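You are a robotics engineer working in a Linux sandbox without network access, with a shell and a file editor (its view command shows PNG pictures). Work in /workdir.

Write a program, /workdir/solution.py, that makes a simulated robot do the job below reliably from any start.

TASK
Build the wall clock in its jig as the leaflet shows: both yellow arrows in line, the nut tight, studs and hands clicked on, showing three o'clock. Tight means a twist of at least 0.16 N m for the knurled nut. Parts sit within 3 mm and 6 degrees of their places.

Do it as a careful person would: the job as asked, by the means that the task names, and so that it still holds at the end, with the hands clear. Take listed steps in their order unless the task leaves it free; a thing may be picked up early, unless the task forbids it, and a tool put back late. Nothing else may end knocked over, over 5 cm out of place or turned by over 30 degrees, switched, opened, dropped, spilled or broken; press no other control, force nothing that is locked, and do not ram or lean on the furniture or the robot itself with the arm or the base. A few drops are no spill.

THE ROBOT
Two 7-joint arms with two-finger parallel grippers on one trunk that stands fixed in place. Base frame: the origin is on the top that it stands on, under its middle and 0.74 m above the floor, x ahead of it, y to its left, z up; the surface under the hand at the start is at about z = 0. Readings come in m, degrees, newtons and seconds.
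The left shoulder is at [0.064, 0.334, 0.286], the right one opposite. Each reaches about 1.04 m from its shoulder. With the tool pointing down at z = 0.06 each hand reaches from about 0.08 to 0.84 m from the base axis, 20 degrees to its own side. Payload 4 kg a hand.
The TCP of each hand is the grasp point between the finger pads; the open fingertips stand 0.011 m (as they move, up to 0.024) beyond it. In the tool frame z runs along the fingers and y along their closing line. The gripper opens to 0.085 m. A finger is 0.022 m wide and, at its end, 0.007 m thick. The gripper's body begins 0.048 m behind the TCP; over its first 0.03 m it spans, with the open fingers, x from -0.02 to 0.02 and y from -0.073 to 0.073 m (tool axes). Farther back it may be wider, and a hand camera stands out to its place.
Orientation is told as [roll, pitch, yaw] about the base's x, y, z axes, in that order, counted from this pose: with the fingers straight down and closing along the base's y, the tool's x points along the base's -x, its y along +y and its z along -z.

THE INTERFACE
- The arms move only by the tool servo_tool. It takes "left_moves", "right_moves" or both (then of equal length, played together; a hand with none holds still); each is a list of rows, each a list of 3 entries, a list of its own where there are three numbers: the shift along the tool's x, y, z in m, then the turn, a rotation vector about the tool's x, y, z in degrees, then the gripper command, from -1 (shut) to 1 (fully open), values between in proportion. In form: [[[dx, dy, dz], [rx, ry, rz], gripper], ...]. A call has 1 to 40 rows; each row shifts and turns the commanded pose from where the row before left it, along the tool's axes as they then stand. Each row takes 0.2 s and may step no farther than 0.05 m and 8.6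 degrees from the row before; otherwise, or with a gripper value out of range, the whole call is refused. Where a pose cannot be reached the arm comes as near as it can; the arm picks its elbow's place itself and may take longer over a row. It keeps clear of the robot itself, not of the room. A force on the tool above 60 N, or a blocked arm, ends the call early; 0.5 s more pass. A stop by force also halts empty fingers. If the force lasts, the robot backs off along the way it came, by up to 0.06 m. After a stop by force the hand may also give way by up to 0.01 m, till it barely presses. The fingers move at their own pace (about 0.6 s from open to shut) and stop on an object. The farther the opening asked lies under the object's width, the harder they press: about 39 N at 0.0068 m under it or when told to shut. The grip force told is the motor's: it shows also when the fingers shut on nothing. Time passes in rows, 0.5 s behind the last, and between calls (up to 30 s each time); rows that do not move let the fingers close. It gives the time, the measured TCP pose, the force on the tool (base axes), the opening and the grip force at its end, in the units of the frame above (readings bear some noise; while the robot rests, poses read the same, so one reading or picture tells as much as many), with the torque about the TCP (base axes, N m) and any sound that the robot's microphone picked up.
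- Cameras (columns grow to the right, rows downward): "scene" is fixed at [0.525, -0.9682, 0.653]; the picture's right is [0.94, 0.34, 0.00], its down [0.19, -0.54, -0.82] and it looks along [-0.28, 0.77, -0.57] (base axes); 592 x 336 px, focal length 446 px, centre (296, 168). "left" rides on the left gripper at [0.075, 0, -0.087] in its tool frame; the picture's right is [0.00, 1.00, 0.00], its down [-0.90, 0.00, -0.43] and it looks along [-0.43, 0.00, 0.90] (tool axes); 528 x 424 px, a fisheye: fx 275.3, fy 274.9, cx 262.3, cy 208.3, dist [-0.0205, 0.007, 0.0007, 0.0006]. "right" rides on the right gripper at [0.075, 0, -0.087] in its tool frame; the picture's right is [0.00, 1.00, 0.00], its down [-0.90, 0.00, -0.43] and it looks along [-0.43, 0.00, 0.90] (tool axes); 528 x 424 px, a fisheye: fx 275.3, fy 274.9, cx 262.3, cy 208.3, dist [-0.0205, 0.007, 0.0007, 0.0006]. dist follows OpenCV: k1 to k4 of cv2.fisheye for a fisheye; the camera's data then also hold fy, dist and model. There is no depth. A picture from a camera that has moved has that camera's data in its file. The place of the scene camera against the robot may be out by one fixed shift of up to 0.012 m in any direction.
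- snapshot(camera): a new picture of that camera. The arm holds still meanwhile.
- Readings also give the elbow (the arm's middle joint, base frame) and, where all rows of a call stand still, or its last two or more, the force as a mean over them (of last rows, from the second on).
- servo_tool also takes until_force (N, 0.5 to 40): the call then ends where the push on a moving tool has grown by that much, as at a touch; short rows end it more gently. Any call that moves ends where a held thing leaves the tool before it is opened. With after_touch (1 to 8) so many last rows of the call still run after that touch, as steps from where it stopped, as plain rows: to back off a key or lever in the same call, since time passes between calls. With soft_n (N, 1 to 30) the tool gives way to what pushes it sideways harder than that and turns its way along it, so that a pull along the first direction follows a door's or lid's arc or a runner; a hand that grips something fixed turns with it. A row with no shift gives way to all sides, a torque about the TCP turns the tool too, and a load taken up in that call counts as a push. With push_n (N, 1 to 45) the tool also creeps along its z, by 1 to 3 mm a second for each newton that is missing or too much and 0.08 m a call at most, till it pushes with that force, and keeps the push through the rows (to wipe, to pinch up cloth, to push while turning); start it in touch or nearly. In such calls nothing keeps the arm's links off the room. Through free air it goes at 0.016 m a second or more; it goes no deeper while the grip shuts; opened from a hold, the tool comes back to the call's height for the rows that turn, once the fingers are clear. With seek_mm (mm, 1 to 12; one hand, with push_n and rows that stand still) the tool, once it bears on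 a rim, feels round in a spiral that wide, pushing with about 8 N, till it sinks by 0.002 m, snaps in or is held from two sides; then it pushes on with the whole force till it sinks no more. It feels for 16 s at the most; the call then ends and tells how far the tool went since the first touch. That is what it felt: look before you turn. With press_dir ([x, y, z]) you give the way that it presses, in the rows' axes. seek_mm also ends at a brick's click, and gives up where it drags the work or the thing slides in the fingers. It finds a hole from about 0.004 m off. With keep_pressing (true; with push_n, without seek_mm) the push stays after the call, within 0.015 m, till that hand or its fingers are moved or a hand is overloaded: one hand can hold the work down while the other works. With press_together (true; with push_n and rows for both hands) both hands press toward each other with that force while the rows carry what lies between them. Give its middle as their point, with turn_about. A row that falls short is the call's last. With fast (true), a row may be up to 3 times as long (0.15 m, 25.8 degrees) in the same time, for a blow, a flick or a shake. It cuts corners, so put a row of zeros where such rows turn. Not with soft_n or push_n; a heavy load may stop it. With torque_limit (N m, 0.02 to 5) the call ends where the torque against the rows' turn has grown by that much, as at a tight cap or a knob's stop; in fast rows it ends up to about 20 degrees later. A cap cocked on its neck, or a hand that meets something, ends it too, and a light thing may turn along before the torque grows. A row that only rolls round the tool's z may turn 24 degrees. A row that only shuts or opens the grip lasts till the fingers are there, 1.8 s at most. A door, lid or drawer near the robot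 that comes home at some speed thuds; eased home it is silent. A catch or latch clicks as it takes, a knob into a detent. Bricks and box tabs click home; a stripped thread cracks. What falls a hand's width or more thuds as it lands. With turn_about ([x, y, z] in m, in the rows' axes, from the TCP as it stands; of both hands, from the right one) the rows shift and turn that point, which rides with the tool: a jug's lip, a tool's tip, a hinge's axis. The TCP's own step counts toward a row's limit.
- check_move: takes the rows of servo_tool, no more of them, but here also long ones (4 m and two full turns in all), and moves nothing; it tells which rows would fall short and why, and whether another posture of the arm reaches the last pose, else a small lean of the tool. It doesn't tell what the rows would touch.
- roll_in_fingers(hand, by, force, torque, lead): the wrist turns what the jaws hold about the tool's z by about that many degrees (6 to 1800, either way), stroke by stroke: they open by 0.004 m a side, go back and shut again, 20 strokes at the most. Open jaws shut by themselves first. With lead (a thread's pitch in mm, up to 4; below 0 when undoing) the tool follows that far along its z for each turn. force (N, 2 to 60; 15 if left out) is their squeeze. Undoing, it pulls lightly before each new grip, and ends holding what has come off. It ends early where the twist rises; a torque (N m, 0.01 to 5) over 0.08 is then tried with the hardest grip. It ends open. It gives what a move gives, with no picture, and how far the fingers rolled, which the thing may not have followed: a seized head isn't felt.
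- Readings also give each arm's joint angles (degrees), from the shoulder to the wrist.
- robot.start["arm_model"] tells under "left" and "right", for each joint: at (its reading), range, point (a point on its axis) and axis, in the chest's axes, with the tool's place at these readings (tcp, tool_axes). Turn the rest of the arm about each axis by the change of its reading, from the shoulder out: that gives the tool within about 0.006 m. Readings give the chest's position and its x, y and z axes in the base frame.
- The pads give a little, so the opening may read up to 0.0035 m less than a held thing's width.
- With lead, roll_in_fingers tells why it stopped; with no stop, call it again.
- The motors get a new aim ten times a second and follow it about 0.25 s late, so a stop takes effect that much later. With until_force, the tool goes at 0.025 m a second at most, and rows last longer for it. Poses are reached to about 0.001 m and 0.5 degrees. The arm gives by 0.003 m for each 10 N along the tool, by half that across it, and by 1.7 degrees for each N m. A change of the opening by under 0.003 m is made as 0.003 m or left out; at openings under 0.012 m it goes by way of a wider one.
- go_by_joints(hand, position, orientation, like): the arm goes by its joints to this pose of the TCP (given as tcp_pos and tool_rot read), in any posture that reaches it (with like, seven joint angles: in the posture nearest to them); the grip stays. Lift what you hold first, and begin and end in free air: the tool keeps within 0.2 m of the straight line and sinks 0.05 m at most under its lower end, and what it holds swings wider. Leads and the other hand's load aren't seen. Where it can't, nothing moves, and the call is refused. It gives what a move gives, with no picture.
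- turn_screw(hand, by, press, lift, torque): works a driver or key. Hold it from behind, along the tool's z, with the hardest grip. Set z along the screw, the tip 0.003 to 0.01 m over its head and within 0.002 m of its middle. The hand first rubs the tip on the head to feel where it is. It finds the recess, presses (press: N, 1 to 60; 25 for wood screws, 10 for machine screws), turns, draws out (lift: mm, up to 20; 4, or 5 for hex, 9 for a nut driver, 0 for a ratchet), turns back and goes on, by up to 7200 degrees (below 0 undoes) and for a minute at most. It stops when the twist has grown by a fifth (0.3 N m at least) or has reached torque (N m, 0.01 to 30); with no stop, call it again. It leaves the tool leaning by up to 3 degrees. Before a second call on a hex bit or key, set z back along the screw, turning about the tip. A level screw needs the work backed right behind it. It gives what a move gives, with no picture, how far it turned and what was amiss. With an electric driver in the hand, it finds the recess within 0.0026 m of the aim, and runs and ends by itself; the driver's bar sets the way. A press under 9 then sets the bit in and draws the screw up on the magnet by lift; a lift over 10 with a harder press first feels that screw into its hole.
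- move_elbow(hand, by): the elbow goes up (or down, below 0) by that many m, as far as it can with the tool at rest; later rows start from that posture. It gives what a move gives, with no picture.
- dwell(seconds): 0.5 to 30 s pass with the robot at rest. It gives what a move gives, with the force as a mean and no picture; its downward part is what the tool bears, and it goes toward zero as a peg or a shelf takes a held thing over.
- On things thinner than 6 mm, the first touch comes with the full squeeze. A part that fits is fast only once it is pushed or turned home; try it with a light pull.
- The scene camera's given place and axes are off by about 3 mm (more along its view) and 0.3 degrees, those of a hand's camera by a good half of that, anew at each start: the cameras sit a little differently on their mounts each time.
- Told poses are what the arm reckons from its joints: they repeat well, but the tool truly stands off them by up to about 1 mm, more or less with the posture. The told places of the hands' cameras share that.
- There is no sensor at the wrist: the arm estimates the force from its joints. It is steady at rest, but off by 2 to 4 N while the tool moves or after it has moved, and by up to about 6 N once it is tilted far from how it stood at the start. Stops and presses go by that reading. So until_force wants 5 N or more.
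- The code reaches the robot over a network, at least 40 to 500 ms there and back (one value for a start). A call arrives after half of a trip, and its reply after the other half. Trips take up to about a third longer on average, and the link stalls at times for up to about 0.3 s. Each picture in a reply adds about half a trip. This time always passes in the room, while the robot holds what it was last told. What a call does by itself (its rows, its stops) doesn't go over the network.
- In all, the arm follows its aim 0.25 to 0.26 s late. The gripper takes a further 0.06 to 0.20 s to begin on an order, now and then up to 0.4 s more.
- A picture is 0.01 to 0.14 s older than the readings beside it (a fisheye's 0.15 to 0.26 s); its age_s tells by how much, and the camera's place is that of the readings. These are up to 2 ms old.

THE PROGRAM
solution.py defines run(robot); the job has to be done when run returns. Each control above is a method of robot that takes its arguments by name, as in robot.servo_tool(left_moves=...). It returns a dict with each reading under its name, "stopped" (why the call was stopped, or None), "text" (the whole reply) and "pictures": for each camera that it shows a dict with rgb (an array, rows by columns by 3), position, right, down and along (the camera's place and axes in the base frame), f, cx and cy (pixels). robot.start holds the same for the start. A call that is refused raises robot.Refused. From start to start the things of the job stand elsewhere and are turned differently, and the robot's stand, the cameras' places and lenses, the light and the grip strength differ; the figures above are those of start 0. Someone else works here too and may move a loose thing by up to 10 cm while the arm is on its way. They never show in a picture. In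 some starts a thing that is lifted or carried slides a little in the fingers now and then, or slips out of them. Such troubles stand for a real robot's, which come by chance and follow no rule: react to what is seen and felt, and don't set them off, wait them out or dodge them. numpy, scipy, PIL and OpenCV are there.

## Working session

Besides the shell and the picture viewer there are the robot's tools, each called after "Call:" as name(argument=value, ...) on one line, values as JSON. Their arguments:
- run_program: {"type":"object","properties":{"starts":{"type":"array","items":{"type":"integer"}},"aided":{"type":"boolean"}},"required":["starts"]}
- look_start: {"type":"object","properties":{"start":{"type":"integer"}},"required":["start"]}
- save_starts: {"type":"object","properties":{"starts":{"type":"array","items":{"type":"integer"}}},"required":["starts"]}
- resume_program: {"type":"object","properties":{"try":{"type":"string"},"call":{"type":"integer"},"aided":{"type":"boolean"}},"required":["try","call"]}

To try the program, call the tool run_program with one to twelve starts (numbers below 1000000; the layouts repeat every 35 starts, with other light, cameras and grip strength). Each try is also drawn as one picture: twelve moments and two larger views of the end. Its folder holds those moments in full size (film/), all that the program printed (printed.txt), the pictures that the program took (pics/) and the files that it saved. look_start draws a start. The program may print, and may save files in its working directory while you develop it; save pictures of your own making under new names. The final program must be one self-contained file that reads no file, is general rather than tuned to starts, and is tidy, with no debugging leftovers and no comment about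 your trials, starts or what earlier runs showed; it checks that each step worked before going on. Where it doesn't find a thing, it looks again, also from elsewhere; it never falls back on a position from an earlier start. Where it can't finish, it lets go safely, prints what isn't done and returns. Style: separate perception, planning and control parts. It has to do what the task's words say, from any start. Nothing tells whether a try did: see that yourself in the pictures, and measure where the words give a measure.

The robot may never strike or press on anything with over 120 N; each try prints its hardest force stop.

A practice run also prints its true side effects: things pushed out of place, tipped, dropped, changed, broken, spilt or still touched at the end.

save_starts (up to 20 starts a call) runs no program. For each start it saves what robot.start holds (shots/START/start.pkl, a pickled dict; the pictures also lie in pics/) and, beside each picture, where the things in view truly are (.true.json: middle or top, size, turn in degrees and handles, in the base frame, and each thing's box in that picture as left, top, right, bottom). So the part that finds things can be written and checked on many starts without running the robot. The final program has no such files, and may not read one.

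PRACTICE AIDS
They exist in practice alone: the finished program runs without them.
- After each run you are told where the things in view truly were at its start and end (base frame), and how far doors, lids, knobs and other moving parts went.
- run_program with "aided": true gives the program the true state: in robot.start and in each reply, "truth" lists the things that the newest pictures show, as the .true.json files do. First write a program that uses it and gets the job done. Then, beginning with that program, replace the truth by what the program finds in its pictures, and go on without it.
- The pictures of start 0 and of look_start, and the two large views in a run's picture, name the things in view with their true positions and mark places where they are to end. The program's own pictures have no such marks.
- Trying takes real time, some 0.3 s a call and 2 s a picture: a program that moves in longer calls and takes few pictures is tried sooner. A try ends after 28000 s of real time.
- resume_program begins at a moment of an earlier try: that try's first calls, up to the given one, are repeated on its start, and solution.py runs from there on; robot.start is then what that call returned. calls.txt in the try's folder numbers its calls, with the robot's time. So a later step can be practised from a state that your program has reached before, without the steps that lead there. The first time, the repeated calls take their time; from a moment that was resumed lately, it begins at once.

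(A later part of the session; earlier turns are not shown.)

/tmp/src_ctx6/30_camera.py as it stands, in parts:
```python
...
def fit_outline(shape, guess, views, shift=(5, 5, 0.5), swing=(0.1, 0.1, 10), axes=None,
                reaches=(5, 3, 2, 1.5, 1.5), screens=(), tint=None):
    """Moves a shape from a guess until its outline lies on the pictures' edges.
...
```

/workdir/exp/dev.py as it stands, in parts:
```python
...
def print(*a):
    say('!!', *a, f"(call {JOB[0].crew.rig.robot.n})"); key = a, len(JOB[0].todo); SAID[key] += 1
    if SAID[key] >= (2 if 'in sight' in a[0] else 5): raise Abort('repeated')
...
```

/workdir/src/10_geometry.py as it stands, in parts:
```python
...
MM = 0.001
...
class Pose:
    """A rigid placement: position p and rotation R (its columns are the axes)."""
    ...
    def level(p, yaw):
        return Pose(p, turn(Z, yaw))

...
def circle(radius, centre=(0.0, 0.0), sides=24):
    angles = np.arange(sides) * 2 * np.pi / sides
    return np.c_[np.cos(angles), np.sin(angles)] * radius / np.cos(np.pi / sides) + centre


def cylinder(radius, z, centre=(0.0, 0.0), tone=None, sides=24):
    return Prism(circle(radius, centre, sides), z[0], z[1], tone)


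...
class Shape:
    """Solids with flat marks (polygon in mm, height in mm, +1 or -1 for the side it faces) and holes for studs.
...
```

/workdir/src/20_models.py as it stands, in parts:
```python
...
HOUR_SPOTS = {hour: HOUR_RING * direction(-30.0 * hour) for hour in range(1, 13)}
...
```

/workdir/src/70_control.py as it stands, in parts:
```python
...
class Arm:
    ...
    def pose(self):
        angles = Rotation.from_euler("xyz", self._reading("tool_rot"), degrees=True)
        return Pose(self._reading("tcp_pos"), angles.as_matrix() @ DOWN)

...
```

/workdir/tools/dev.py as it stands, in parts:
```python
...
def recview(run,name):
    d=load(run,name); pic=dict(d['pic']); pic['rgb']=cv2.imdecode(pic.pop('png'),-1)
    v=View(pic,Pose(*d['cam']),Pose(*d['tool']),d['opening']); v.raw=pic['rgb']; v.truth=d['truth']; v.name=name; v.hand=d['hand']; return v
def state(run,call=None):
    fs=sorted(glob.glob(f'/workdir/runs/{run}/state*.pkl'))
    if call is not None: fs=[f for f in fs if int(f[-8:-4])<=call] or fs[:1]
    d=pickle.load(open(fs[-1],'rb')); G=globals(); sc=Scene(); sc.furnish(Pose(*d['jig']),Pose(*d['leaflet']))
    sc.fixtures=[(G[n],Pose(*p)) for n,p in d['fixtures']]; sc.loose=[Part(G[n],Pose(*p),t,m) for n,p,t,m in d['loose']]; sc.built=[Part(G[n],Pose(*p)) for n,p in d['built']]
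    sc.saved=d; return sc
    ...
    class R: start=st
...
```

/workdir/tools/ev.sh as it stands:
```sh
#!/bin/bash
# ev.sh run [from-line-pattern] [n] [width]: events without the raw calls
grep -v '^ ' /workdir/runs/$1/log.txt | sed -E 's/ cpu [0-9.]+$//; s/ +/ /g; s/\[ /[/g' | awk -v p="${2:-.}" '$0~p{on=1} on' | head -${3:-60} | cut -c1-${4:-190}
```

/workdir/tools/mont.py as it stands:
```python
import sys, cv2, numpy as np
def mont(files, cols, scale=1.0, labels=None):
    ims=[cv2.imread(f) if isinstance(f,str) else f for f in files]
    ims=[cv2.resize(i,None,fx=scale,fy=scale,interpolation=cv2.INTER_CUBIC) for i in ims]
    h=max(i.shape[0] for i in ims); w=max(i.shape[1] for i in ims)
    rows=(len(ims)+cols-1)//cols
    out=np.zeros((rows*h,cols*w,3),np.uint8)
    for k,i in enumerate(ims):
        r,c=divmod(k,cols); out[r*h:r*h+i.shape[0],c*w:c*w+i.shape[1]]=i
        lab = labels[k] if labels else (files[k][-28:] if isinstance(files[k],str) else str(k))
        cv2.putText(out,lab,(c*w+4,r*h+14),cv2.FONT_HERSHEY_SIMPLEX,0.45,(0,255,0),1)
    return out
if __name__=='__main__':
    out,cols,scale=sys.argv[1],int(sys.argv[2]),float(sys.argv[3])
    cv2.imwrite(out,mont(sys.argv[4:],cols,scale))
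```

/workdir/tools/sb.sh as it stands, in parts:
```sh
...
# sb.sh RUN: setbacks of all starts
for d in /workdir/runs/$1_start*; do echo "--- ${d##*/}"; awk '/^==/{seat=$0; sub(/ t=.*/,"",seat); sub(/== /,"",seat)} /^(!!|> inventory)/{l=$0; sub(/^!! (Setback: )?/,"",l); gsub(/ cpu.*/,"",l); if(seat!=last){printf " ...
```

```bash
cd /workdir; sed -n 140,270p src/50_scene.py; tools/ev.sh 032_start110 'stud at 8' 22 170
```

```text
        return max((look.judge(kind, fit_outline(
            kind.shape, seat.raised(height * MM), views, (play, play, 1), (0.3, 0.3, 4), screens=self.supports(),
            reaches=(2 + 2 * play, 3, 2, 1.5, 1.5), tint=kind.finish.tint).pose)
            for height in range(0, 3 if kind is MOVEMENT_KIND else 24, 2)), key=lambda fit: fit.score)

    def take_stock(self, views, place, radius, hints=()):
        """Brings the list of loose parts round a place into line with close pictures of it.

        Hints are parts that may lie there, roughly as given.
        """
        look, eye = CloseLook(views, self.supports()), views[0].camera.p
        plans = [Plan(view, place, radius + 0.045, self.room[1:]) for view in views]

        def within(point, slack=0.0):
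            return apart(point, place) < radius + slack and all(
                view.shows(point[None] + unit(view.camera.p - point) * 0.016, self.screens())[0] for view in views)

        def fits_for(kind, others):
            """Fits for the parts of a kind that were known or hinted at, and for those that show from above."""
            fits = [look.judge(kind, look.refine(kind, part.pose)) for part in stale if part.kind is kind]
            leads = [(match.score, match.pose, plan.view) for plan in plans
                     for match in plan.matches(kind.shape, kind.middle, usual_rests(kind), kind.finish, kind.count + 2)
                     if match.score > 0.3 and within(match.pose.apply(kind.middle), 0.008)]
            leads += [(0.0, part.pose, views[0]) for part in hints if part.kind is kind]
            for score, pose, view in sorted(leads, key=lambda lead: -lead[0]):
                if not any(part.covers(pose.apply(kind.middle), view.camera.p) for part in others) and (
                        score == 0.0 or look.glimpse(kind, pose, view) > 0.5 * kind.least_score):
                    fits.append(look.recognise(kind, pose, view.camera.p))
                    others = others + [Part(kind, fits[-1].pose)] * (fits[-1].score > kind.least_score + SURE)
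            return fits

        stale = [part for part in self.loose if part.kind is not DISC_KIND and within(part.middle)]
        self.loose = [part for part in self.loose if part not in stale]
        taken = [part for part in self.loose + self.built if part.kind not in (DISC_KIND, MOVEMENT_KIND)]
        taken += self.lying(MOVEMENT_KIND)
        found = []
        for kind in filter(self.missing, SMALL_KINDS):
            plain = [part for _, part in found if part.trust > 0.55 and part.kind.radius > 1.3 * kind.radius]
            for fit in fits_for(kind, taken + plain):
                trust = fit.score * look.likelihood(kind, fit.pose) ** 0.2
                if trust > kind.least_score + 0.2 * self.over_hole(fit.pose.p):
                    found.append((look.merit(kind, fit), Part(kind, self.settled(kind, fit.pose), trust)))
        for _, part in sorted(found, key=lambda entry: -entry[0]):
            if not any(part.covers(other.middle, eye) or other.covers(part.middle, eye) for other in taken):
                taken.append(part)
                self.loose.append(part)


def measure_load(view, load):
    """A held part's pose in the tool frame, as it shows between the fingers; it may have slid down in them."""
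    look, kind = CloseLook([view], []), load.kind
    swing = (6, 4, 3) if kind in WASHER_KINDS else (0.4, 2.5, 3)

    def option(slide, reach, tint):
        guess = (view.tool @ load.pose).raised(-slide * MM)
        pose = fit_outline(kind.shape, guess, [view], (2, 0.4, 0.3 + 0.1 * slide), swing, view.tool.R,
                           (reach, 3, 2, 1.5, 1.5), tint=tint).pose
        fit = Fit(view.tool.inverse() @ pose, look.judge(kind, pose, Finish(tint)).score)
        return fit.score * np.exp(-(apart(pose.p, guess.p) / (6 * MM)) ** 2) * (0.85 if slide else 1.0), fit

    slides = () if kind in WASHER_KINDS else np.arange(2, min(10, kind.shape.high[2] / MM - 1), 2)
    return max((option(slide, reach, tint) for slide, reach in [(0, 3), (0, 7), *((slide, 3) for slide in slides)]
                for tint in {None, kind.finish.tint}), key=lambda entry: entry[0])[1]


class Survey:
    """Pictures from high up of the table round a place, and the spots in them that may hold a part."""

    SHARP = 1.75 * MM

    def __init__(self, scene, centre, radius, spin=0.0):
        self.scene, self.centre, self.radius, self.spin = scene, centre, radius, spin
        self.views, self.aims, self.checked = [], [], collections.defaultdict(list)
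        self._matches = {}

    def next_aim(self):
        """Where to point the camera next; None once all has been seen."""
        ticks = np.arange(-self.radius, self.radius, 0.03)
        cells = np.stack(np.meshgrid(self.centre[0] + ticks, self.centre[1] + ticks, [0.012]), -1).reshape(-1, 3)
        cells = cells[(apart(cells, self.centre) < self.radius) & (cells[:, 0] > -0.05)]
        for shape, pose in self.scene.room[1:] + self.scene.supports():
            for height in (0.006, 0.045):
                cells = cells[shape.distance(pose.local(cells + Z * height)) > 4 * MM]
        for aim in self.aims:
            cells = cells[apart(cells, aim) > 0.07]
        for view in self.views:
            near = np.linalg.norm(cells - view.camera.p, axis=1) < self.SHARP * view.focal[0]
            cells = cells[~(view.shows(cells, self.scene.screens()) & near)]
        if not len(cells):
            return None
        worth = np.exp(-(apart(cells, self.centre) / (0.6 * self.radius)) ** 2)
        gain = np.exp(-(apart(cells[:, None], cells) / 0.13) ** 2) @ worth
        self.aims.append(cells[gain.argmax()] * [1.0, 1.0, 0.0])
        return self.aims[-1]

    def _redraw(self, view):
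        plans = [Plan(view, view.at_height(view.centre - [0, 60], 0.012), 0.33, self.scene.screens())]
        if self.scene.built:
            top = self.scene.ground(self.scene.jig.apply([[0.04, 0.0, 0.075]]))[0]
            plans.append(Plan(view, self.scene.jig.p + Z * (top + 0.006), 0.1, self.scene.room[1:]))
        return plans

    def _match(self, view, kind):
        matches = [match for plan in self._redraw(view)
                   for match in plan.matches(kind.shape, kind.middle, usual_rests(kind), kind.finish, 6 + kind.count)]
        look = CloseLook([view], [])
        return [Fit(match.pose, (match.score + look.glimpse(kind, match.pose, view)) / 2) for match in matches]

    def best_sighting(self, kind, in_vain):
        """The most promising sighting of a kind that hasn't had a close look yet, as a part; nil trust if none.

        Spots that have been looked at in vain before count for less.
        """
        def weighed(match):
            visits = sum(apart(match.pose.apply(kind.middle), spot) < 0.015 for spot in in_vain)
            return Part(kind, match.pose, match.score * 0.8 ** (visits + 2 * self.scene.over_hole(match.pose.p)))

        known = [part for part in self.scene.loose + self.scene.built if part.kind in SMALL_KINDS]
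        self._matches.update({(view, kind): self._match(view, kind) for view in self.views
                              if (view, kind) not in self._matches})
        sightings = [(weighed(match), view) for view in self.views for match in self._matches[view, kind]]
        for part, view in sorted(sightings, key=lambda sighting: -sighting[0].trust):
            if (apart(part.middle, self.centre) < self.radius
                    and all(apart(part.middle, spot) > 0.02 for spot in self.checked[kind])
                    and not any(other.covers(part.middle, view.camera.p) for other in known)):
                return part
        return Part(kind, Pose(), 0.0)
== stud at 8 t=1663 call 776
> move white stud@[134.4 -56.4 6.1] tilt 90 yaw 1.5 tr 0.61 -> rest None left cost 0.4 slant 90 spare 6.0 w 11.8
> confirm v0780 True white stud@[134.5 -56.1 6.1] tilt 90 yaw 1.3 tr 0.61
== stud at 8 t=1690 call 789
> stock ['v0792', 'v0795'] at [-141.9 -70.6 12.9]: ['whit 1.00'] white stud@[-147.8 -86.9 9. ] tilt 180 yaw 11.4 tr 0.59
> search white stud missing 0 spared 0
> move white stud@[-147.8 -86.9 9. ] tilt 180 yaw 11.4 tr 0.59 -> rest 90 left cost 4.1 slant 122 spare 6.0 w 11.8
> confirm v0800 True white stud@[-147.5 -86.6 9.1] tilt 180 yaw -36.7 tr 0.59
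== stud at 8 t=1750 call 811
> stock ['v0814', 'v0817'] at [-170. -127.6 10.6]: ['whit 1.00'] white stud@[-166.2 -128.5 6. ] tilt 90 yaw -94.9 tr 0.57
> search white stud missing 0 spared 0
> move white stud@[-166.2 -128.5 6. ] tilt 90 yaw -94.9 tr 0.57 -> rest 0 right cost 4.7 slant 45 spare 6.0 w 11.8
> confirm v0823 True white stud@[-165.9 -128. 6. ] tilt 90 yaw -94.6 tr 0.57
== stud at 8 t=1799 call 834
> stock ['v0837', 'v0840'] at [-166.3 -130.4 8.6]: ['whit 1.00'] white stud@[-167.3 -130.2 6.6] tilt 0 yaw -151.3 tr 0.75
> search white stud missing 0 spared 0
> move white stud@[-167.3 -130.2 6.6] tilt 0 yaw -151.3 tr 0.75 -> stud at 8 left cost 2.2 slant 0 spare 6.0 w 11.8
> confirm v0846 True white stud@[-167. -130.5 6.6] tilt 0 yaw -171.7 tr 0.75
> load v0853 white stud score 0.68 shift [-0.2 0.1 -0. ] turn [0. -1.4 0. ]
> refit v0853 True disc@[0.6 0.4 52. ] tilt 0 yaw 1.2 tr 1.00
> refit v0863 True disc@[0.9 -0.1 52. ] tilt 0 yaw 0.4 tr 1.00
> onseat ['v0863'] white stud score 0.63 off [0.2 0.7 1.4] yaw -0.0
```

```bash
cd /workdir; cat tools/lg.sh; tools/lg.sh 032_start110 853 200 | head -24; sed -n 1,12p tools/see.py | cut -c1-200
```

```text
#!/bin/bash
# lg.sh run [from-call]: short log
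awk -v from="${2:-0}" '/^  #/{split($1,a,"#"); on=(a[2]+0>=from)} on||from==0{print}' /workdir/runs/$1/log.txt | grep -v 'snapshot' | sed -E "s/(left|right) joints allow a turn about the tool's z of: \[[^]]*\]( \| )?//g; s/ q=\[[^]]*\]//g; s/stopped in row ([0-9]+) \((left|right) hand\): the force on the tool changed by as much as was asked; the commanded pose now lies on the row's line, as far along as the tool got/STOP\1/g; s/servo_tool //; s/ +/ /g" | grep -v -E '^ TEXT ?(STOP[0-9]*)?$' | cut -c1-${3:-330}
> load v0853 white stud score 0.68 shift [-0.2 0.1 -0. ] turn [ 0. -1.4 0. ]
> refit v0853 True disc@[ 0.6 0.4 52. ] tilt 0 yaw 1.2 tr 1.00 cpu 0.2
 #854 {} t=1836.2 l n=3 p=[ 252.6 -110.8 102.1] r=[0.1, 1.5, 15.2] F=[0.1, 2.1, -2.2] w=0.0125 g=23.1 
 #855 {'until_force': 18.0} t=1838.3 l n=14 p=[ 252.8 -111.2 99. ] r=[0.1, 1.5, 15.2] F=[0.3, 1.2, -1.0] w=0.0125 g=22.2 STOP8
 #856 {} t=1839.8 l n=1 p=[ 252.4 -110.7 101.1] r=[0.1, 1.5, 15.2] F=[1.3, 0.9, -2.5] w=0.0125 g=23.0 
 #857 {'push_n': 18.0, 'seek_mm': 4, 'press_dir': [-0.02617694830787316, -0.0017447302854578638, 0.9996558024107688]} t=1857.0 l n=2 p=[ 249.3 -109.1 93.3] r=[-0.2, 1.2, 15.1] F=[1.4, -0.4, 7.3] w=0.0
 TEXT the left tool went since the first touch: [-0.0031, 0.0017, -0.0055]
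 #858 {} t=1857.8 l n=1 p=[ 249.3 -108.2 93.4] r=[0.0, 1.2, 15.2] F=[2.8, 0.2, 2.1] w=0.012 g=23.0 
 #859 {'push_n': 18.0, 'seek_mm': 4, 'press_dir': [-0.020942419883356957, -4.336808689942018e-19, 0.9997806834748455]} t=1874.8 l n=2 p=[ 251. -109.6 92.9] r=[1.9, 1.8, 15.9] F=[-1.7, 7.8, 9.3] w=0.01
 TEXT the left tool went since the first touch: [0.0017, -0.0015, -0.0007]
 #860 {} t=1876.2 l n=1 p=[ 250.9 -109.4 92.9] r=[2.0, 1.8, 15.9] F=[-0.1, 0.9, -1.4] w=0.0239 g=0.0 
 #861 {} t=1877.3 l n=3 p=[ 251.3 -112.8 134.2] r=[1.2, 2.1, 15.9] F=[0.6, 2.0, -3.6] w=0.0239 g=0.1 
 #862 dwell {'seconds': 0.5} t=1878.4 
> refit v0863 True disc@[ 0.9 -0.1 52. ] tilt 0 yaw 0.4 tr 1.00 cpu 0.2
> onseat ['v0863'] white stud score 0.63 off [0.2 0.7 1.4] yaw -0.0 cpu 0.3
> finish white stud@[-36.4 64.4 67.4] tilt 0 yaw 100.0 tr 1.00
 #864 {} t=1880.2 l n=1 p=[ 251.6 -113.1 134.5] r=[1.3, 2.1, 15.9] F=[0.0, 2.1, -3.4] w=0.0 g=17.7 
 #865 {} t=1881.4 l n=3 p=[ 252.3 -110.2 139.9] r=[-0.1, -0.2, 15.9] F=[-0.5, 3.1, -2.1] w=0.0 g=17.9 
 #866 dwell {'seconds': 0.5} t=1882.4 
> refit v0867 True disc@[ 1.2 -0.5 52. ] tilt 0 yaw 1.7 tr 1.00 cpu 0.2
 #868 {} t=1883.9 l n=3 p=[ 253.7 -111.9 107.9] r=[0.0, -0.2, 15.9] F=[1.8, 3.8, -0.5] w=0.0 g=17.7 
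 #869 {'until_force': 18.0} t=1887.2 l n=19 p=[ 256.4 -112.8 102.4] r=[-0.5, -0.6, 16.0] F=[-0.4, 3.3, 2.2] w=0.0 g=17.7 STOP14
 #870 {} t=1888.2 l n=2 p=[ 252.9 -111.5 137.1] r=[-0.2, 0.0, 16.0] F=[0.4, 2.1, -2.7] w=0.0 g=18.2 
!! Setback: the stud at 8 isn't felt down on its seat. (call 870)
"""see.py RUN u,v,z half-size view... : crops round a jig-frame place; with the believed outlines of the checkpoint's fixtures"""
exec(open('/workdir/tools/dev.py').read())
import os
def jig_of(r):
    fs=glob.glob(f'/workdir/runs/{r}/state*.pkl')
    if fs: return state(r).jig
    L=int(r.split('start')[1])%35
    return Pose.level([.238,.18,0],0) if L in(9,11,21) else Pose.level([.289,-.0937,0],45) if L in(2,3,12,14,24,33) else Pose.level([.324,-.1287,0],45)
if __name__=='__main__':
    ims=[]
    for spec in sys.argv[1:]:
        r,pl,n,names=spec.split(':'); r=r if '_' in r else os.environ.get('R','032')+'_start'+r; J=jig_of(r); c=J.apply(np.array(pl.split(','),float)*MM); n=int(n)
```

```bash
cd /workdir; python3 tools/see.py 110:-37,64,70:40:v0853,v0863,v0867,v0881 2>&1 | tail -8 | cut -c1-200
```

```text
Traceback (most recent call last):
  File "/workdir/tools/see.py", line 14, in <module>
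    v=recview(r,'v%04d'%int(nm)); ims.append(label(show(v,[(JIG,J)] if os.environ.get('J') else [],c,n,300/(2*n),gamma=0.7),f'{r[-3:]} {nm}'))
                        ~~~^^^^
ValueError: invalid literal for int() with base 10: 'v0853'
```

```bash
cd /workdir; python3 tools/see.py 110:-37,64,70:40:853,863,867,881 2>&1 | tail -8 | cut -c1-200
```

```text
032_start110 853 [('white', [-36.4, 63.3, 103.0], 0, 65)]
032_start110 863 [('white', [-36.4, 64.7, 71.0], 14, 75)]
032_start110 867 [('white', [-36.4, 64.7, 71.0], 14, 75)]
032_start110 881 [('white', [-35.0, 63.2, 71.0], 10, 75)]
```

View /workdir/v/a.png

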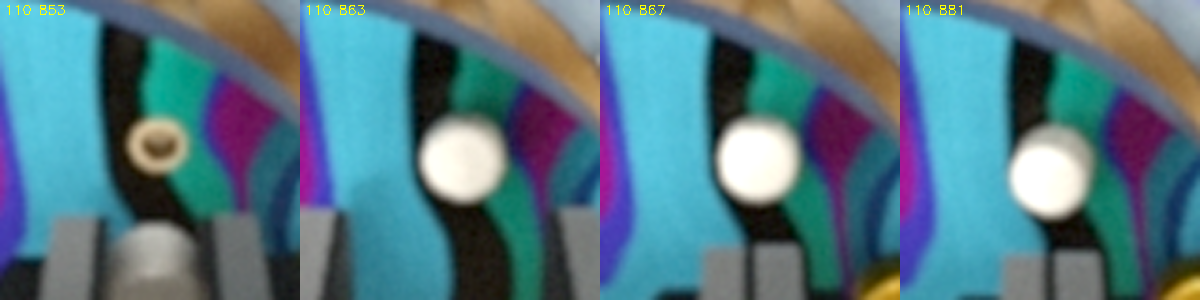

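```bash
cd /workdir; for s in 105 106 107 108 109 110 111 112 114 115 116; do echo -n "$s: "; awk '/^== /{seat=$2" "$3" "$4} /until_force.: 18.0/{n++} /seek_mm/{s++} /since the first touch/{sub(/.*first touch: /,""); sub(/\].*/,"]"); printf "%s%s ", seat, $0} END{print " pushes",n,"seeks",s}' runs/032_start$s/log.txt | sed -E 's/stud at //g; s/0\.00//g; s/, /,/g; s/ hand t=[0-9]+//g' | cut -c1-260; done; cat src/30_camera.py | sed -n 75,175p
```

```text
105: 3[-25,-1,-7] 6[-09,24,-72] minute[0.0,03,-11]  pushes 14 seeks 3
106:  pushes  seeks 
107:  pushes  seeks 
108: 9[09,06,-12] 9[26,-15,-09]  pushes 10 seeks 2
109: 4[0.0,0.0,-58] hour[-06,-15,-72]  pushes 14 seeks 2
110: 5[-41,32,-32] 5[26,-12,-13] 7[-02,05,-49] 8[-31,17,-55] 8[17,-15,-07]  pushes 16 seeks 5
111:  pushes 10 seeks 
112:  pushes 14 seeks 
114:  pushes 11 seeks 
115: 6[-03,09,-56] 7[-06,33,-75]  pushes 9 seeks 2
116: 12[-26,-19,-68] 3[-26,-03,-72] 9[-2,-3,-24] 9[4,14,-11]  pushes 15 seeks 4
    def __init__(self, view, shape, pose, reach, screens=(), tint=None):
        points, tangents = shape.outline(pose, view.camera.p)
        seen = view.shows(points, screens) if len(points) else np.zeros(0, bool)
        self.view, self.points, tangents = view, points[seen], tangents[seen]
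        if not seen.any():
            self.offsets = self.strength = np.zeros(0)
            self.gradient = np.zeros((0, 3))
            return
        self.pixels = view.project(self.points)
        motion = np.stack([view.project(self.points + axis * 1e-5) - self.pixels for axis in (X, Y, Z)], -1) / 1e-5
        along = unit(np.einsum("ijk,ik->ij", motion, tangents))
        self.normals = along[:, ::-1] * [-1.0, 1.0]
        self.gradient = np.einsum("ijk,ij->ik", motion, self.normals)
        self._search(along, reach, tint)

    def _search(self, along, reach, tint):
        steps = np.arange(-reach - 1.5, reach + 1.51, 0.5)
        spots = self.pixels[:, None] + steps[:, None] * self.normals[:, None]
        profile = sum(self.view.sample(spots + side * along[:, None]) for side in (-0.7, 0.7)) / 2
        mean = profile.mean(1, keepdims=True)
        step = (profile[:, :-4] - profile[:, 4:]) / (np.linalg.norm(mean, axis=-1, keepdims=True) + 0.12)
        shade = (step * unit(mean)).sum(-1)
        hue = np.linalg.norm(step - shade[..., None] * unit(mean), axis=-1)
        strength = np.hypot(shade, 3.0 * hue)
        if tint is not None:
            tinge = tint(np.log(profile + 0.05))
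            strength *= np.clip((tinge[:, :-4] - tinge[:, 4:]) / (0.15 * strength + 1e-6), 0.0, 1.0)
        before, here, after = strength[:, :-2], strength[:, 1:-1], strength[:, 2:]
        places = steps[3:-3]
        level = np.linalg.norm(profile[:, 1:-5] + profile[:, 5:-1], axis=-1) / 2 + 0.12
        merit = here / level * np.exp(-(places / reach) ** 2) * ((here >= before) & (here > after))
        pick = np.arange(len(merit)), merit.argmax(1)
        bend = np.minimum(before[pick] - 2 * here[pick] + after[pick], -1e-9)
        self.offsets = places[pick[1]] + 0.25 * np.clip((before[pick] - after[pick]) / bend, -1, 1)
        self.strength = here[pick] * (merit[pick] > 0)

    def weights(self, tolerance):
        return np.minimum(self.strength / CLEAR_EDGE, 1.0) ** 2 / (1.0 + (self.offsets / tolerance) ** 2) ** 2

    def rows(self, centre):
        """How the offsets change with a shift of the shape and a turn about the centre."""
        return np.c_[self.gradient, np.cross(self.points - centre, self.gradient)]

    def agreement(self):
        """For each point, how well a clear edge lies on it (0 to 1)."""
        return np.minimum(self.strength / CLEAR_EDGE, 1.0) * np.exp(-0.5 * (self.offsets / 0.7) ** 2)


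class Fit:
    """A fitted pose, the share of its outline that the pictures bear out, and the length seen (mm)."""

    def __init__(self, pose, score, length=0.0):
        self.pose, self.score, self.length = pose, score, length


def fit_outline(shape, guess, views, shift=(5, 5, 0.5), swing=(0.1, 0.1, 10), axes=None,
                reaches=(5, 3, 2, 1.5, 1.5), screens=(), tint=None):
    """Moves a shape from a guess until its outline lies on the pictures' edges.

    shift (mm) and swing (degrees) tell how far the guess may be off along and about the axes.
    """
    axes = np.eye(3) if axes is None else axes
    prior = np.zeros((6, 6))
    prior[:3, :3] = axes @ np.diag((np.array(shift, float) * MM) ** -2) @ axes.T
    prior[3:, 3:] = axes @ np.diag(np.radians(swing) ** -2) @ axes.T
    pose = guess
    for reach in reaches:
        drift = np.r_[pose.p - guess.p, np.radians(turn_vector(pose.R @ guess.R.T))]
        normal, pull = prior.copy(), -prior @ drift
        for view in views:
            edges = Edges(view, shape, pose, reach, screens, tint)
            rows, weights = edges.rows(pose.p), edges.weights(0.6 * reach)
            normal += rows.T @ (rows * weights[:, None])
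            pull += rows.T @ (weights * edges.offsets)
        pose = pose.nudged(np.linalg.solve(normal, pull))
    agreement = np.concatenate([Edges(view, shape, pose, 1.5, screens, tint).agreement() for view in views])
    return Fit(pose, float(agreement.mean()) if len(agreement) else 0.0, len(agreement) * shape.spacing)


def fit_mount(views, shape, pose):
    """The camera's true place on the hand, from pictures of a fixture at several turns of the wrist."""
    mount = views[0].tool.inverse() @ views[0].camera
    spread = np.r_[[2 * MM] * 3, np.radians([0.2] * 3), 0.02, 0.02, 0.01 * MM, 1e-5, 1e-5, 0.1]
    drift = np.zeros(12)
    for reach in (6, 4, 3, 2, 1.5, 1.5, 1.5):
        normal = np.diag(spread ** -2)
        pull = -normal @ drift
        for view in views:
            edges = Edges(view, shape, pose, reach)
            rows = np.c_[-edges.rows(view.camera.p) @ np.kron(np.eye(2), view.tool.R), edges.rows(pose.p)]
            weights = edges.weights(0.6 * reach) * 0.3
            normal += rows.T @ (rows * weights[:, None])
            pull += rows.T @ (weights * edges.offsets)
        move = np.linalg.solve(normal, pull)
        drift += move
        mount, pose = mount.nudged(move[:6]), pose.nudged(move[6:])
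        for view in views:
            view.camera = view.tool @ mount
    return mount, pose
```

```bash
cd /workdir; grep -n "class Shape" -A78 src/10_geometry.py; sed -n 1,60p tools/dev.py | cut -c1-170 | grep -E "^def |^class " 
```

```text
196:class Shape:
197-    """Solids with flat marks (polygon in mm, height in mm, +1 or -1 for the side it faces) and holes for studs.
198-
199-    With creases, an edge between two faces in sight shows if they differ by that much in the light from above.
200-    """
201-
202-    def __init__(self, solids, marks=(), holes=(), spacing=1.5, creases=None):
203-        self.solids, self.holes = list(solids), np.reshape(holes, (-1, 2)) * MM
204-        self.spacing, self.creases = spacing, creases
205-        marks = [*marks, *[(circle(3.3, hole, 16)[::-1], solids[0].high / MM, 1) for hole in holes]]
206-        points, tangents, faces, owners = [], [], [], []
207-
208-        def add(starts, ends, first, second, owner):
209-            spots, along, segment = spaced_along(starts, ends, spacing * MM)
210-            points.append(spots)
211-            tangents.append(along)
212-            faces.append(np.stack([first[segment], second[segment]], 1))
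213-            owners.append(np.full(len(spots), owner))
214-
215-        for number, solid in enumerate(self.solids):
216-            count = len(solid.corners)
217-            bottom, top = solid.vertices().reshape(2, count, 3)
218-            side, up = solid.planes[:count], np.tile(Z, (count, 1))
219-            add(top, np.roll(top, -1, 0), up, side, number)
220-            add(np.roll(bottom, -1, 0), bottom, -up, side, number)
221-            add(top, bottom, side, np.roll(side, 1, 0), number)
222-        for polygon, height, facing in marks:
223-            ring = np.c_[polygon, np.full(len(polygon), height)][::facing] * MM
224-            up = np.tile(Z * facing, (len(ring), 1))
225-            add(ring, np.roll(ring, -1, 0), up, -up, -1)
226-        self.points, self.tangents = np.vstack(points), np.vstack(tangents)
227-        self.faces, self.owners = np.vstack(faces), np.concatenate(owners)
228-        self.low, self.high = self.vertices().min(0), self.vertices().max(0)
229-
230-    def vertices(self):
231-        return np.vstack([solid.vertices() for solid in self.solids])
232-
233-    def distance(self, points):
234-        return np.min([solid.distance(points) for solid in self.solids], 0)
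235-
236-    def in_hole(self, points):
237-        return (np.linalg.norm(points[:, None, :2] - self.holes, axis=2) < 5 * MM).any(1) & (points[:, 2] > 0)
238-
239-    def top_under(self, points):
240-        """The height of the highest top face that lies under each point, or just above it."""
241-        tops = np.zeros(len(points))
242-        for solid in self.solids:
243-            over = (points[:, :2] @ solid.normals.T < solid.offsets).all(1) & (points[:, 2] > solid.high - 4 * MM)
244-            tops[over] = np.maximum(tops[over], solid.high)
245-        return np.where(self.in_hole(points), 0.0, tops)
246-
247-    def hides(self, eye, points, grow=0.0):
248-        hidden = np.zeros(len(points), bool)
249-        for solid in self.solids:
250-            enter, leave = solid.crossing(eye, points, grow)
251-            hidden |= (enter < leave) & (enter < 1.0)
252-        return hidden
253-
254-    def outline(self, pose, eye):
255-        """Edge points seen from the eye, with tangents that keep the shape or its better lit face on the left."""
256-        eye = pose.local(eye)
257-        first, second = (np.einsum("ijk,ik->ij", self.faces, eye - self.points) > 0).T
258-        seen = np.where(self.owners < 0, first, first != second)
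259-        if self.creases is not None:
260-            light = self.faces @ pose.R[2]
261-            crease = first & second & (self.faces[:, 0, 2] != 0) & (np.abs(light[:, 0] - light[:, 1]) >= self.creases) & (self.owners == 0)
262-            seen, first = seen | crease, np.where(crease, light[:, 0] > light[:, 1], first)
263-        index = np.flatnonzero(seen)
264-        points, owners = self.points[index], self.owners[index]
265-        keep = np.ones(len(index), bool)
266-        tones = np.array([solid.tone for solid in self.solids] + [None], object)[owners]
267-        for number, solid in enumerate(self.solids):
268-            enter, leave = solid.crossing(eye, points, 0.05 * MM)
269-            alike = (tones == solid.tone) & (solid.tone is not None)
270-            keep &= ~((owners != number) & (enter < leave) & ((enter < 0.997) | alike))
271-        index = index[keep]
272-        return pose.apply(self.points[index]), self.tangents[index] @ pose.R.T * np.where(first[index], 1, -1)[:, None]
def load(run,name): return pickle.load(open(f'/workdir/runs/{run}/{name}.pkl','rb'))
def start(s): return pickle.load(open(f'/workdir/shots/{s}/start.pkl','rb'))
def oldview(run,name,mount=None):
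def show(view,items=(),ctr=None,n=40,k=6,gamma=0.8,edges=True):
def tri(views,pix):
def measure(make,x0,views,sig=None,reaches=(4,3,2,1.5,1.5,1.5),tint=None):
def labview(run,name):
def recview(run,name):
def state(run,call=None):
def tr(view,name=''):
```

```bash
cd /workdir; cat > tools/holes.py <<'E'
exec(open('/workdir/tools/dev.py').read())
import re
RING=Shape([cylinder(4.8,(-0.02,0))],marks=[(circle(3.3,sides=16)[::-1],0,1)],spacing=0.7)
rows=[]
for s in (105,108,109,110,111,112,114,115,116):
    r=f'032_start{s}'; J=state(r).jig; L=open(f'runs/{r}/log.txt',errors='ignore').read().split('\n'); seat=None
    for i,l in enumerate(L):
        m=re.match(r'== stud at (\d+)',l)
        if m: seat=int(m[1])
        m=re.match(r'> load (v\d+) \w+ stud score ([\d.]+) shift \[(.*?)\] turn \[(.*?)\]',l)
        if not m: continue
        m2=re.match(r'> refit v\d+ True disc@\[(.*?)\] tilt 0 yaw (\S+)',L[i+1])
        if not m2: continue
        seek=any('seek_mm' in x for x in L[i+2:i+7])
        disc=J@Pose.level(np.array(m2[1].split(),float)*MM,float(m2[2])); v=recview(r,m[1])
        hole=disc@Pose((HOUR_SPOTS[seat]+Z*14)*MM)
        f=fit_outline(RING,hole,[v],(2,2,0.05),(.01,.01,.01),reaches=(3,2,1.5,1.5))
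        d=v.tool.R.T@(f.pose.p-hole.p)*1000
        rows.append((seek,np.hypot(*d[:2]),f.score,*d[:2]))
        if seek or np.hypot(*d[:2])>0.8: print(s,seat,m[1],'SEEK' if seek else '',np.round(d[:2],1),round(f.score,2),'load',m[2],m[3].split(),m[4].split())
a=np.array(rows); print(len(a),'rms no seek',np.sqrt((a[a[:,0]==0,1]**2).mean()),'mean',a[:,3:].mean(0),'score',np.percentile(a[:,2],[2,10,50]))
E
OMP_NUM_THREADS=1 python3 tools/holes.py | cut -c1-140
```

```text
105 3 v0453 SEEK [-0.1  0.9] 0.67 load 0.45 ['-0.2', '0.2', '0.1'] ['-0.', '0.5', '0.2']
105 6 v0470 SEEK [-0.9  0.6] 0.71 load 0.52 ['-0.4', '0.', '-0.'] ['-0.', '1.1', '0.1']
108 9 v0464 SEEK [-0.2 -0.6] 0.7 load 0.41 ['-0.4', '-0.1', '0.1'] ['-0.', '-0.7', '-0.1']
108 2 v0652  [-0.2 -1. ] 0.58 load 0.00 ['-0.5', '0.1', '-0.'] ['0.', '0.5', '0.6']
108 4 v0713  [0.6 0.9] 0.78 load 0.47 ['-0.1', '-0.1', '-0.'] ['-0.', '-1.3', '-0.1']
109 4 v0563 SEEK [-0.3  0.7] 0.74 load 0.18 ['0.4', '-0.4', '0.'] ['-0.', '0.3', '0.']
109 5 v0603  [0.8 0.3] 0.73 load 0.20 ['-0.3', '-0.1', '0.1'] ['-0.', '-2.3', '-0.']
110 3 v0382  [-0.6 -0.6] 0.54 load 0.50 ['-0.3', '0.3', '0.'] ['0.1', '0.7', '-1.3']
110 9 v0412  [-0.9 -0.1] 0.49 load 0.57 ['0.1', '-0.', '0.'] ['-0.', '6.7', '0.3']
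110 5 v0674 SEEK [-0.6  0.3] 0.5 load 0.05 ['-1.5', '0.1', '1.9'] ['0.', '-0.3', '0.2']
110 7 v0770 SEEK [-0.5  0.6] 0.53 load 0.39 ['-0.', '0.1', '0.'] ['0.', '-2.1', '0.1']
110 8 v0853 SEEK [0.1 0.1] 0.37 load 0.68 ['-0.2', '0.1', '-0.'] ['0.', '-1.4', '0.']
111 12 v0466  [ 0.1 -0.8] 0.7 load 0.56 ['-0.3', '-0.', '0.'] ['-0.', '1.2', '0.2']
111 6 v0498  [-0.2  0.8] 0.68 load 0.60 ['-0.3', '-0.', '-0.'] ['-0.1', '1.5', '-0.']
111 9 v0513  [-0.9 -0.4] 0.67 load 0.52 ['-0.1', '-0.', '0.1'] ['-0.', '2.5', '0.']
111 2 v0579  [ 1.  -0.3] 0.7 load 0.30 ['-0.1', '0.', '0.'] ['-0.', '-1.9', '0.1']
112 3 v0386  [-0.5  0.8] 0.53 load 0.32 ['0.1', '0.4', '-0.'] ['0.', '1.', '-0.']
112 5 v0569  [ 0.8 -0.2] 0.77 load 0.25 ['-0.', '-0.1', '0.1'] ['0.', '-1.', '0.1']
115 3 v0459  [0.5 0.6] 0.61 load 0.43 ['-0.1', '-0.2', '0.'] ['-0.1', '0.4', '0.']
115 6 v0476 SEEK [-0.5  0.2] 0.5 load 0.38 ['1.1', '0.6', '0.1'] ['0.1', '-0.7', '-0.4']
115 1 v0530  [0.9 0.2] 0.73 load 0.28 ['0.1', '0.3', '3.8'] ['0.1', '0.', '-0.']
115 2 v0585  [-0.7 -0.9] 0.77 load 0.28 ['0.1', '0.2', '0.1'] ['0.', '-2.1', '-0.']
115 4 v0645  [0.5 0.8] 0.66 load 0.10 ['-1.2', '0.1', '1.9'] ['0.', '-0.6', '0.2']
115 7 v0760 SEEK [-0.2 -0.4] 0.44 load 0.12 ['-0.1', '0.', '0.'] ['0.', '-0.9', '0.2']
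116 12 v0342 SEEK [-0.4  0.3] 0.74 load 0.46 ['-2.5', '0.1', '3.8'] ['-0.', '-0.6', '0.2']
116 3 v0359 SEEK [-0.8 -0. ] 0.52 load 0.45 ['-0.6', '-0.', '0.1'] ['0.', '-1.7', '0.1']
116 9 v0393 SEEK [0.1 0.7] 0.72 load 0.59 ['-0.6', '0.', '-0.'] ['0.1', '4.4', '-0.3']
116 1 v0536  [ 0.3 -1. ] 0.71 load 0.46 ['-0.6', '0.2', '-0.'] ['0.', '-1.7', '-0.']
116 2 v0582  [ 0.7 -0.8] 0.62 load 0.25 ['-0.', '-0.', '0.'] ['-0.', '-1.2', '0.']
116 5 v0668  [0.1 1. ] 0.82 load 0.13 ['-3.', '0.', '3.8'] ['-0.', '-0.7', '-0.2']
98 rms no seek 0.5692337111436431 mean [-0.07002724  0.06312902] score [0.34905769 0.38504349 0.70274731]
```

```bash
cd /workdir; tools/ev.sh 032_start108 'call 7[0-9][0-9]' 400 150 | grep -v -E '^> (search|load|refit|confirm.*True)' | sed -E 's/white stud/W/g; s/ tr [0-9.]+//g; s/\[.v0?([0-9]+).*\] at/\1 at/' | head -64
```

```text
== stud at 5 t=1779 call 717
> move W@[80.6 -88.9 6. ] tilt 90 yaw 9.4 -> rest None right cost 2.9 slant 90 spare 6.0 w 15.5
== stud at 5 t=1819 call 733
> stock 736 at [141.5 -71.2 6. ]: ['whit 1.00'] W@[140.7 -70.7 6.1] tilt 90 yaw -5.8
> move W@[249.8 -269.9 6.1] tilt 90 yaw -39.7 -> rest None right cost 0.7 slant 90 spare 6.0 w 11.8
== stud at 5 t=1871 call 754
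> stock 757 at [170.1 -240.9 6.1]: ['whit 1.00'] W@[211.4 -255.6 6.1] tilt 90 yaw -57.0; W@[168. -240.2 6.1] 
> move W@[168. -240.2 6.1] tilt 90 yaw -83.3 -> rest 0 right cost 6.5 slant 45 spare 6.0 w 11.8
== stud at 5 t=1917 call 775
> stock 779 at [169.7 -240.3 7.1]: ['whit 1.00'] W@[169.5 -239.6 6.7] tilt 0 yaw 178.7; W@[211.3 -255.1 6.1] 
> stock 791 at [151.2 -283.2 12.2]: ['whit 0.45'] W@[211.3 -255.1 6.1] tilt 90 yaw -60.1; W@[169.3 -239.6 6.7
> move W@[169.3 -239.6 6.7] tilt 0 yaw 166.2 -> stud at 5 right cost 1.4 slant 0 spare 6.0 w 11.8
== stud at 7 t=1987 call 809
> move W@[-124.7 -34.2 6. ] tilt 90 yaw -75.7 -> rest None left cost 2.1 slant 90 spare 6.0 w 15.5
== stud at 7 t=2026 call 824
> stock 827 at [-155.6 0.8 6. ]: ['whit 1.00'] W@[-156. 1.7 6. ] tilt 90 yaw -104.7
> move W@[-156. 1.7 6. ] tilt 90 yaw -104.7 -> rest 0 right cost 4.7 slant 32 spare 6.0 w 11.8
== stud at 7 t=2078 call 847
> stock 850 at [-140.5 -70.2 8.1]: ['whit 1.00'] W@[-140.4 -71.8 6.5] tilt 0 yaw 50.3
> move W@[-140.4 -71.8 6.5] tilt 0 yaw 50.3 -> stud at 7 left cost 1.8 slant 0 spare 6.0 w 11.8
== stud at 8 t=2129 call 870
> move W@[148.5 -287.3 7.6] tilt 101 yaw 51.8 -> rest None left cost 0.7 slant 89 spare 6.0 w 11.8
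== stud at 8 t=2162 call 883
> stock 886 at [-141.3 -70.9 7.4]: ['whit 1.00'] W@[-142.9 -70.2 6. ] tilt 90 yaw -104.8
> move W@[-142.9 -70.2 6. ] tilt 90 yaw -104.8 -> rest 0 right cost 5.8 slant 45 spare 6.0 w 11.8
!! Setback: the right arm didn't get through: stopped (right hand): the held thing left the tool; the commanded pose is now the measured one. (call 90
== stud at 8 t=2209 call 904
> stock 909 at [-145.7 -68.2 5.3]: ['whit 1.00'] 
> stock 918 at [-148.5 -91.3 12. ]: ['whit 0.51'] W@[-148.2 -92.4 6.5] tilt 0 yaw 51.0
> move W@[-148.2 -92.4 6.5] tilt 0 yaw 51.0 -> stud at 8 left cost 1.0 slant 0 spare 6.0 w 11.8
> confirm v0925 False W@[-148.2 -92.4 6.5] tilt 0 yaw 51.0
!! Setback: the W isn't where it was. (call 925)
== stud at 8 t=2251 call 926
> stock 929 at [-148.2 -92.4 7.8]: ['whit 0.51'] W@[-147.9 -92.3 6.5] tilt 0 yaw 67.2
> move W@[-147.9 -92.3 6.5] tilt 0 yaw 67.2 -> stud at 8 left cost 1.0 slant 0 spare 6.0 w 11.8
> confirm v0936 False W@[-147.9 -92.3 6.5] tilt 0 yaw 67.2
!! Setback: the W isn't where it was. (call 936)
== stud at 8 t=2269 call 937
> stock 940 at [-147.9 -92.3 7.8]: ['whit 0.39'] W@[-148.5 -92.7 6.5] tilt 0 yaw 71.1
> stock 952 at [-78.3 -50.1 72. ]: ['whit 0.50'] 
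> stock 964 at [-8.7 -112.6 72. ]: ['whit 0.46'] 
> stock 970 at [-27.8 -98.2 72. ]: ['whit 0.38'] 
> stock 976 at [-61.7 -93.7 12.1]: ['whit 0.36'] 
> stock 982 at [17.7 -109.8 12.1]: ['whit 0.33'] W@[-0.3 -115.3 26.5] tilt 0 yaw -72.8
> stock 988 at [9.8 -131.8 12.1]: ['whit 0.26'] 
> stock 1033 at [-447.2 -249.3 12. ]: ['whit 0.45'] 
> stock 1040 at [55.5 145.2 12. ]: ['whit 0.42'] 
> stock 1047 at [-478.2 -288.5 12. ]: ['whit 0.42'] 
> stock 1053 at [-459.6 -265.8 12. ]: ['whit 0.40'] 
> stock 1059 at [18.4 -89.9 72. ]: ['whit 0.38'] 
> stock 1066 at [-417.2 -209.1 12. ]: ['whit 0.36'] 
> stock 1107 at [-3.5 108.4 12. ]: ['whit 0.39'] 
> stock 1113 at [18.5 -111.1 72. ]: ['whit 0.35'] 
> stock 1119 at [14.8 -256.3 12.1]: ['whit 0.29'] minute hand@[-5.4 -178.4 11.6] tilt 28 yaw -96.9
> stock 1125 at [43.9 -77. 72. ]: ['whit 0.29'] 
> stock 1132 at [-386.2 9.9 11.9]: ['whit 0.29'] 
> stock 1139 at [-14.2 -91.6 72. ]: ['whit 0.28'] 
> move W@[-148.5 -92.7 6.5] tilt 0 yaw 71.1 -> stud at 8 left cost 1.9 slant 0 spare 6.0 w 11.8
> confirm v1148 False W@[-148.5 -92.7 6.5] tilt 0 yaw 71.1
!! Setback: the W isn't where it was. (call 1148)
== stud at 8 t=2766 call 1149
> stock 1152 at [-148.5 -92.7 7.8]: ['whit 0.32'] W@[-148.4 -92.7 6.5] tilt 0 yaw -131.3
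> move W@[-148.4 -92.7 6.5] tilt 0 yaw -131.3 -> stud at 8 left cost 0.9 slant 0 spare 6.0 w 11.8
> confirm v1159 False W@[-148.4 -92.7 6.5] tilt 0 yaw -131.3
```

```bash
cd /workdir; python3 tools/see.py 108:-148,-92,8:40:918,925,929,936 2>&1 | tail -8 | cut -c1-200; sed -n 118,261p src/40_finding.py
```

```text
032_start108 918 [('white', [-148.5, -92.7, 8.0], 180, -90)]
032_start108 925 [('white', [-148.5, -92.7, 8.0], 180, -90)]
032_start108 929 [('white', [-148.5, -92.7, 8.0], 180, -90)]
032_start108 936 [('white', [-148.5, -92.7, 8.0], 180, -90)]
    top = Z * DISC_THICKNESS * MM
    plans = [Plan(view, view.at_height(view.centre - [0, 40], level + top[2]), 0.42, screens)
             for level in (PEDESTAL.high[2], 0.0)]
    fits = [measure_disc([view], match.pose, screens)
            for plan in plans for match in plan.matches(DISC, top, [np.eye(3)], count=2)]
    return max(fits, key=lambda fit: fit.score, default=Fit(Pose(), 0.0))


def yaws(step, rotation=np.eye(3)):
    return [turn(Z, yaw) @ rotation for yaw in np.arange(0.0, 360.0, step)]


def usual_rests(kind):
    """The ways in which a part most often lies."""
    if kind.two_sided:
        return [np.eye(3), *(yaws(36, turn(Y, 55))[:5] if kind is STEEL_KIND else [])]
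    if kind.spins:
        return [np.eye(3), *yaws(30, turn(Y, 90)), *(yaws(45, turn(Y, 45)) if kind is GOLD_KIND else [])]
    return yaws(6) + ([] if kind is MOVEMENT_KIND else yaws(6, turn(X, 90)))


def all_rests(kind, seen):
    """The ways in which a part may lie whose outline from above looks as with the given rotation."""
    if kind.spins:
        tilts = np.arange(0, 91 if kind.two_sided else 181, 15)
        return [rotation for tilt in tilts
                for rotation in yaws(360.0 / max(1, round(20 * np.sin(np.radians(tilt)))), turn(Y, tilt))]
    if kind is MOVEMENT_KIND:
        return [turn(Z, yaw) @ seen for yaw in (-4, 0, 4, 86, 90, 94, 176, 180, 184, 266, 270, 274)]
    return [turn(Z, heading(seen[:, 0]) + back + yaw) @ turn(Y, pitch) @ turn(X, roll)
            for back in (0, 180) for yaw in (-8, -4, 0, 4, 8) for pitch in (-40, -25, -12, 0, 12, 25, 40)
            for roll in (0, 45, -45, 90, -90, 180)]


def steady_variants(kind, pose):
    """The steady poses of a round part whose thickest portion lies where it does in a given pose."""
    centre = Z * kind.shape.high[2] / 2
    rotations = [turn(Z, heading(pose.axis) + back) @ turn(Y, tilt) for tilt, back in ((0, 0), (90, 0), (90, 180), (180, 0))]
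    return [Pose(pose.apply(centre) - rotation @ centre, rotation) for rotation in rotations]


class CloseLook:
    """Pictures of one place from close by, in which parts are recognised and measured."""

    def __init__(self, views, supports):
        self.views, self.supports = views, supports
        self.field = functools.lru_cache(maxsize=None)(
            lambda view, finish, blur: edge_field(np.log(view.rgb + 0.05), finish, blur))
        self.hue = functools.lru_cache(maxsize=None)(
            lambda view, finish: finish.hue(np.log(view.rgb + 0.05)).astype(np.float32))

    @staticmethod
    def _outline(view, kind, pose):
        """Points on a part's outline, their pixels, and the inward normals there."""
        points, tangents = kind.shape.outline(pose, view.camera.p)
        pixels = view.project(points)
        return points, pixels, unit(view.project(points + tangents * 1e-5) - pixels)[:, ::-1] * [1.0, -1.0]

    def judge(self, kind, pose, finish=None):
        """How well the pictures bear out a part at a pose (up to 1), and the length of its outline in sight."""
        finish = finish or kind.finish
        findings, total = [], 0
        for view in self.views:
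            points, pixels, inward = self._outline(view, kind, pose)
            shown = view.shows(points + unit(view.camera.p - points) * 2 * MM, self.supports)
            total, pixels, inward = total + len(points), pixels[shown], inward[shown]
            if not shown.any():
                return Fit(pose, 0.0)
            inside, outside = pixels + 1.7 * inward, pixels - 2.2 * inward
            agreement = (view.sample(pixels, self.field(view, finish, 0.6)) * edge_template(inward, finish)).sum(1)
            contrast = colour_gap(*(np.log(view.sample(side) + 0.05) for side in (inside, outside)))
            hue = view.sample(inside, self.hue(view, finish)) if finish.hue else np.ones(len(inside))
            findings.append(np.c_[agreement, ramp(contrast, 0.0, 0.3), hue, inward])
        findings = np.vstack(findings)
        facing = np.maximum(0.0, findings[:, 3:] @ COMPASS[:, :2].T) ** 2
        agreement, _, hue = findings[:, :3].mean(0)
        least_agreement, least_contrast = np.sort(findings[:, :2].T @ facing / (facing.sum(0) + 1.0))[:, :3].mean(1)
        score = ((agreement + least_agreement) / 2 * ramp(least_contrast, 0.3, 0.78) * ramp(hue, 0.2, 0.6)
                 * ramp(len(findings) / total, 0.3, 0.55))
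        return Fit(pose, max(0.0, float(score)), len(findings) * kind.shape.spacing / len(self.views))

    def _candidates(self, kind, spot, eye, rotations):
        """Rough poses, the best first, for a part whose middle lies near the line of sight to a spot."""
        sight = shortest_turn(Z, eye - spot)
        across = np.arange(-1.0, 1.01, 0.125) * max(0.008, 0.3 * kind.radius)
        places = spot + np.stack(np.meshgrid(across, across, np.arange(-16, 17) * MM), -1).reshape(-1, 3) @ sight.T
        scores = np.zeros((len(rotations), len(places)), np.float32)
        for view in self.views:
            field, centre = self.field(view, kind.finish, 1.0), view.project(spot)
            cells = np.round(np.clip(view.project(places), centre - 60, centre + 60)).astype(int)
            low, high = cells.min(0), cells.max(0)
            for row, rotation in zip(scores, rotations):
                _, pixels, inward = self._outline(view, kind, Pose(spot - rotation @ kind.middle, rotation))
                match = correlate(field, pixels - centre, edge_template(inward, kind.finish), low, high)
                row += match[tuple((cells - low).T[::-1])] * len(pixels) ** 0.4
        return [Pose(places[scores[i].argmax()] - rotations[i] @ kind.middle, rotations[i])
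                for i in np.argsort(-scores.max(1))]

    def refine(self, kind, pose):
        tip = 0.1 if kind.is_steady(pose.R) else 8.0
        return fit_outline(kind.shape, pose, self.views, (2, 2, 3), (tip, tip, 12), reaches=(3, 2.5, 2, 1.5, 1.5),
                           screens=self.supports, tint=kind.finish.tint).pose

    def glimpse(self, kind, pose, view):
        """How well one picture alone bears out a part near a rough pose."""
        single = copy.copy(self)
        single.views = [view]
        return single.judge(kind, single.refine(kind, pose)).score

    def likelihood(self, kind, pose):
        """From 0 to 1; low for a part that would hover, sink into something, topple or stand on its head."""
        feet = pose.apply(kind.feet)
        for shape, place in self.supports:
            feet = feet[~shape.in_hole(place.local(feet))]
        if not len(feet):
            return 0.0
        gaps = np.min([feet[:, 2]] + [shape.distance(place.local(feet)) for shape, place in self.supports], 0)
        touching = gaps < max(gaps.min(), 0.0) + 1.5 * MM
        overhang = ((feet[touching] - pose.apply(kind.shape.points.mean(0))) @ COMPASS.T).min(0).max()
        propped = np.ptp((feet[:, 2] - gaps)[touching]) > 2.5 * MM
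        rests = max(np.exp(-(gaps.min() / (3 * MM)) ** 2), 0.45 if gaps.min() > 0 else 0.1) * (gaps.min() > -4.5 * MM)
        steady = 1.0 if kind.is_steady(pose.R) else 0.88 if propped else 0.55 if pose.tilt > 25 else 0.25
        upside_down = pose.tilt > 125 and not kind.two_sided and kind is not GOLD_KIND
        return rests * steady * (1.0 - 0.4 * ramp(overhang, 1 * MM, 3 * MM)) * (0.8 if upside_down else 1.0)

    def merit(self, kind, fit):
        """How much of the pictures a fit explains, and how likely it is."""
        return fit.score ** 3 * fit.length * self.likelihood(kind, fit.pose)

    def recognise(self, kind, rough, eye):
        """The pose of a part that best explains the pictures near a rough one, which was seen from the eye."""
        poses = self._candidates(kind, rough.apply(kind.middle), eye, all_rests(kind, rough.R))
        if self.judge(kind, self.refine(kind, poses[0])).score < 0.4 * kind.least_score:
            return Fit(rough, 0.0)
        groups = collections.defaultdict(list)
        for pose in poses:
            steady = kind.is_steady(pose.R)
            group = groups[round(pose.tilt / 45) if steady else None]
            if len(group) < (2 if steady else 4) and all(kind.turn_between(pose, other) > 25 for other in group):
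                group.append(pose)
        merit = functools.partial(self.merit, kind)
        best = max((self.judge(kind, self.refine(kind, pose)) for group in groups.values() for pose in group), key=merit)
        variants = steady_variants(kind, best.pose) if kind.spins else []
        return max([best, *(self.judge(kind, self.refine(kind, pose)) for pose in variants)], key=merit)
```

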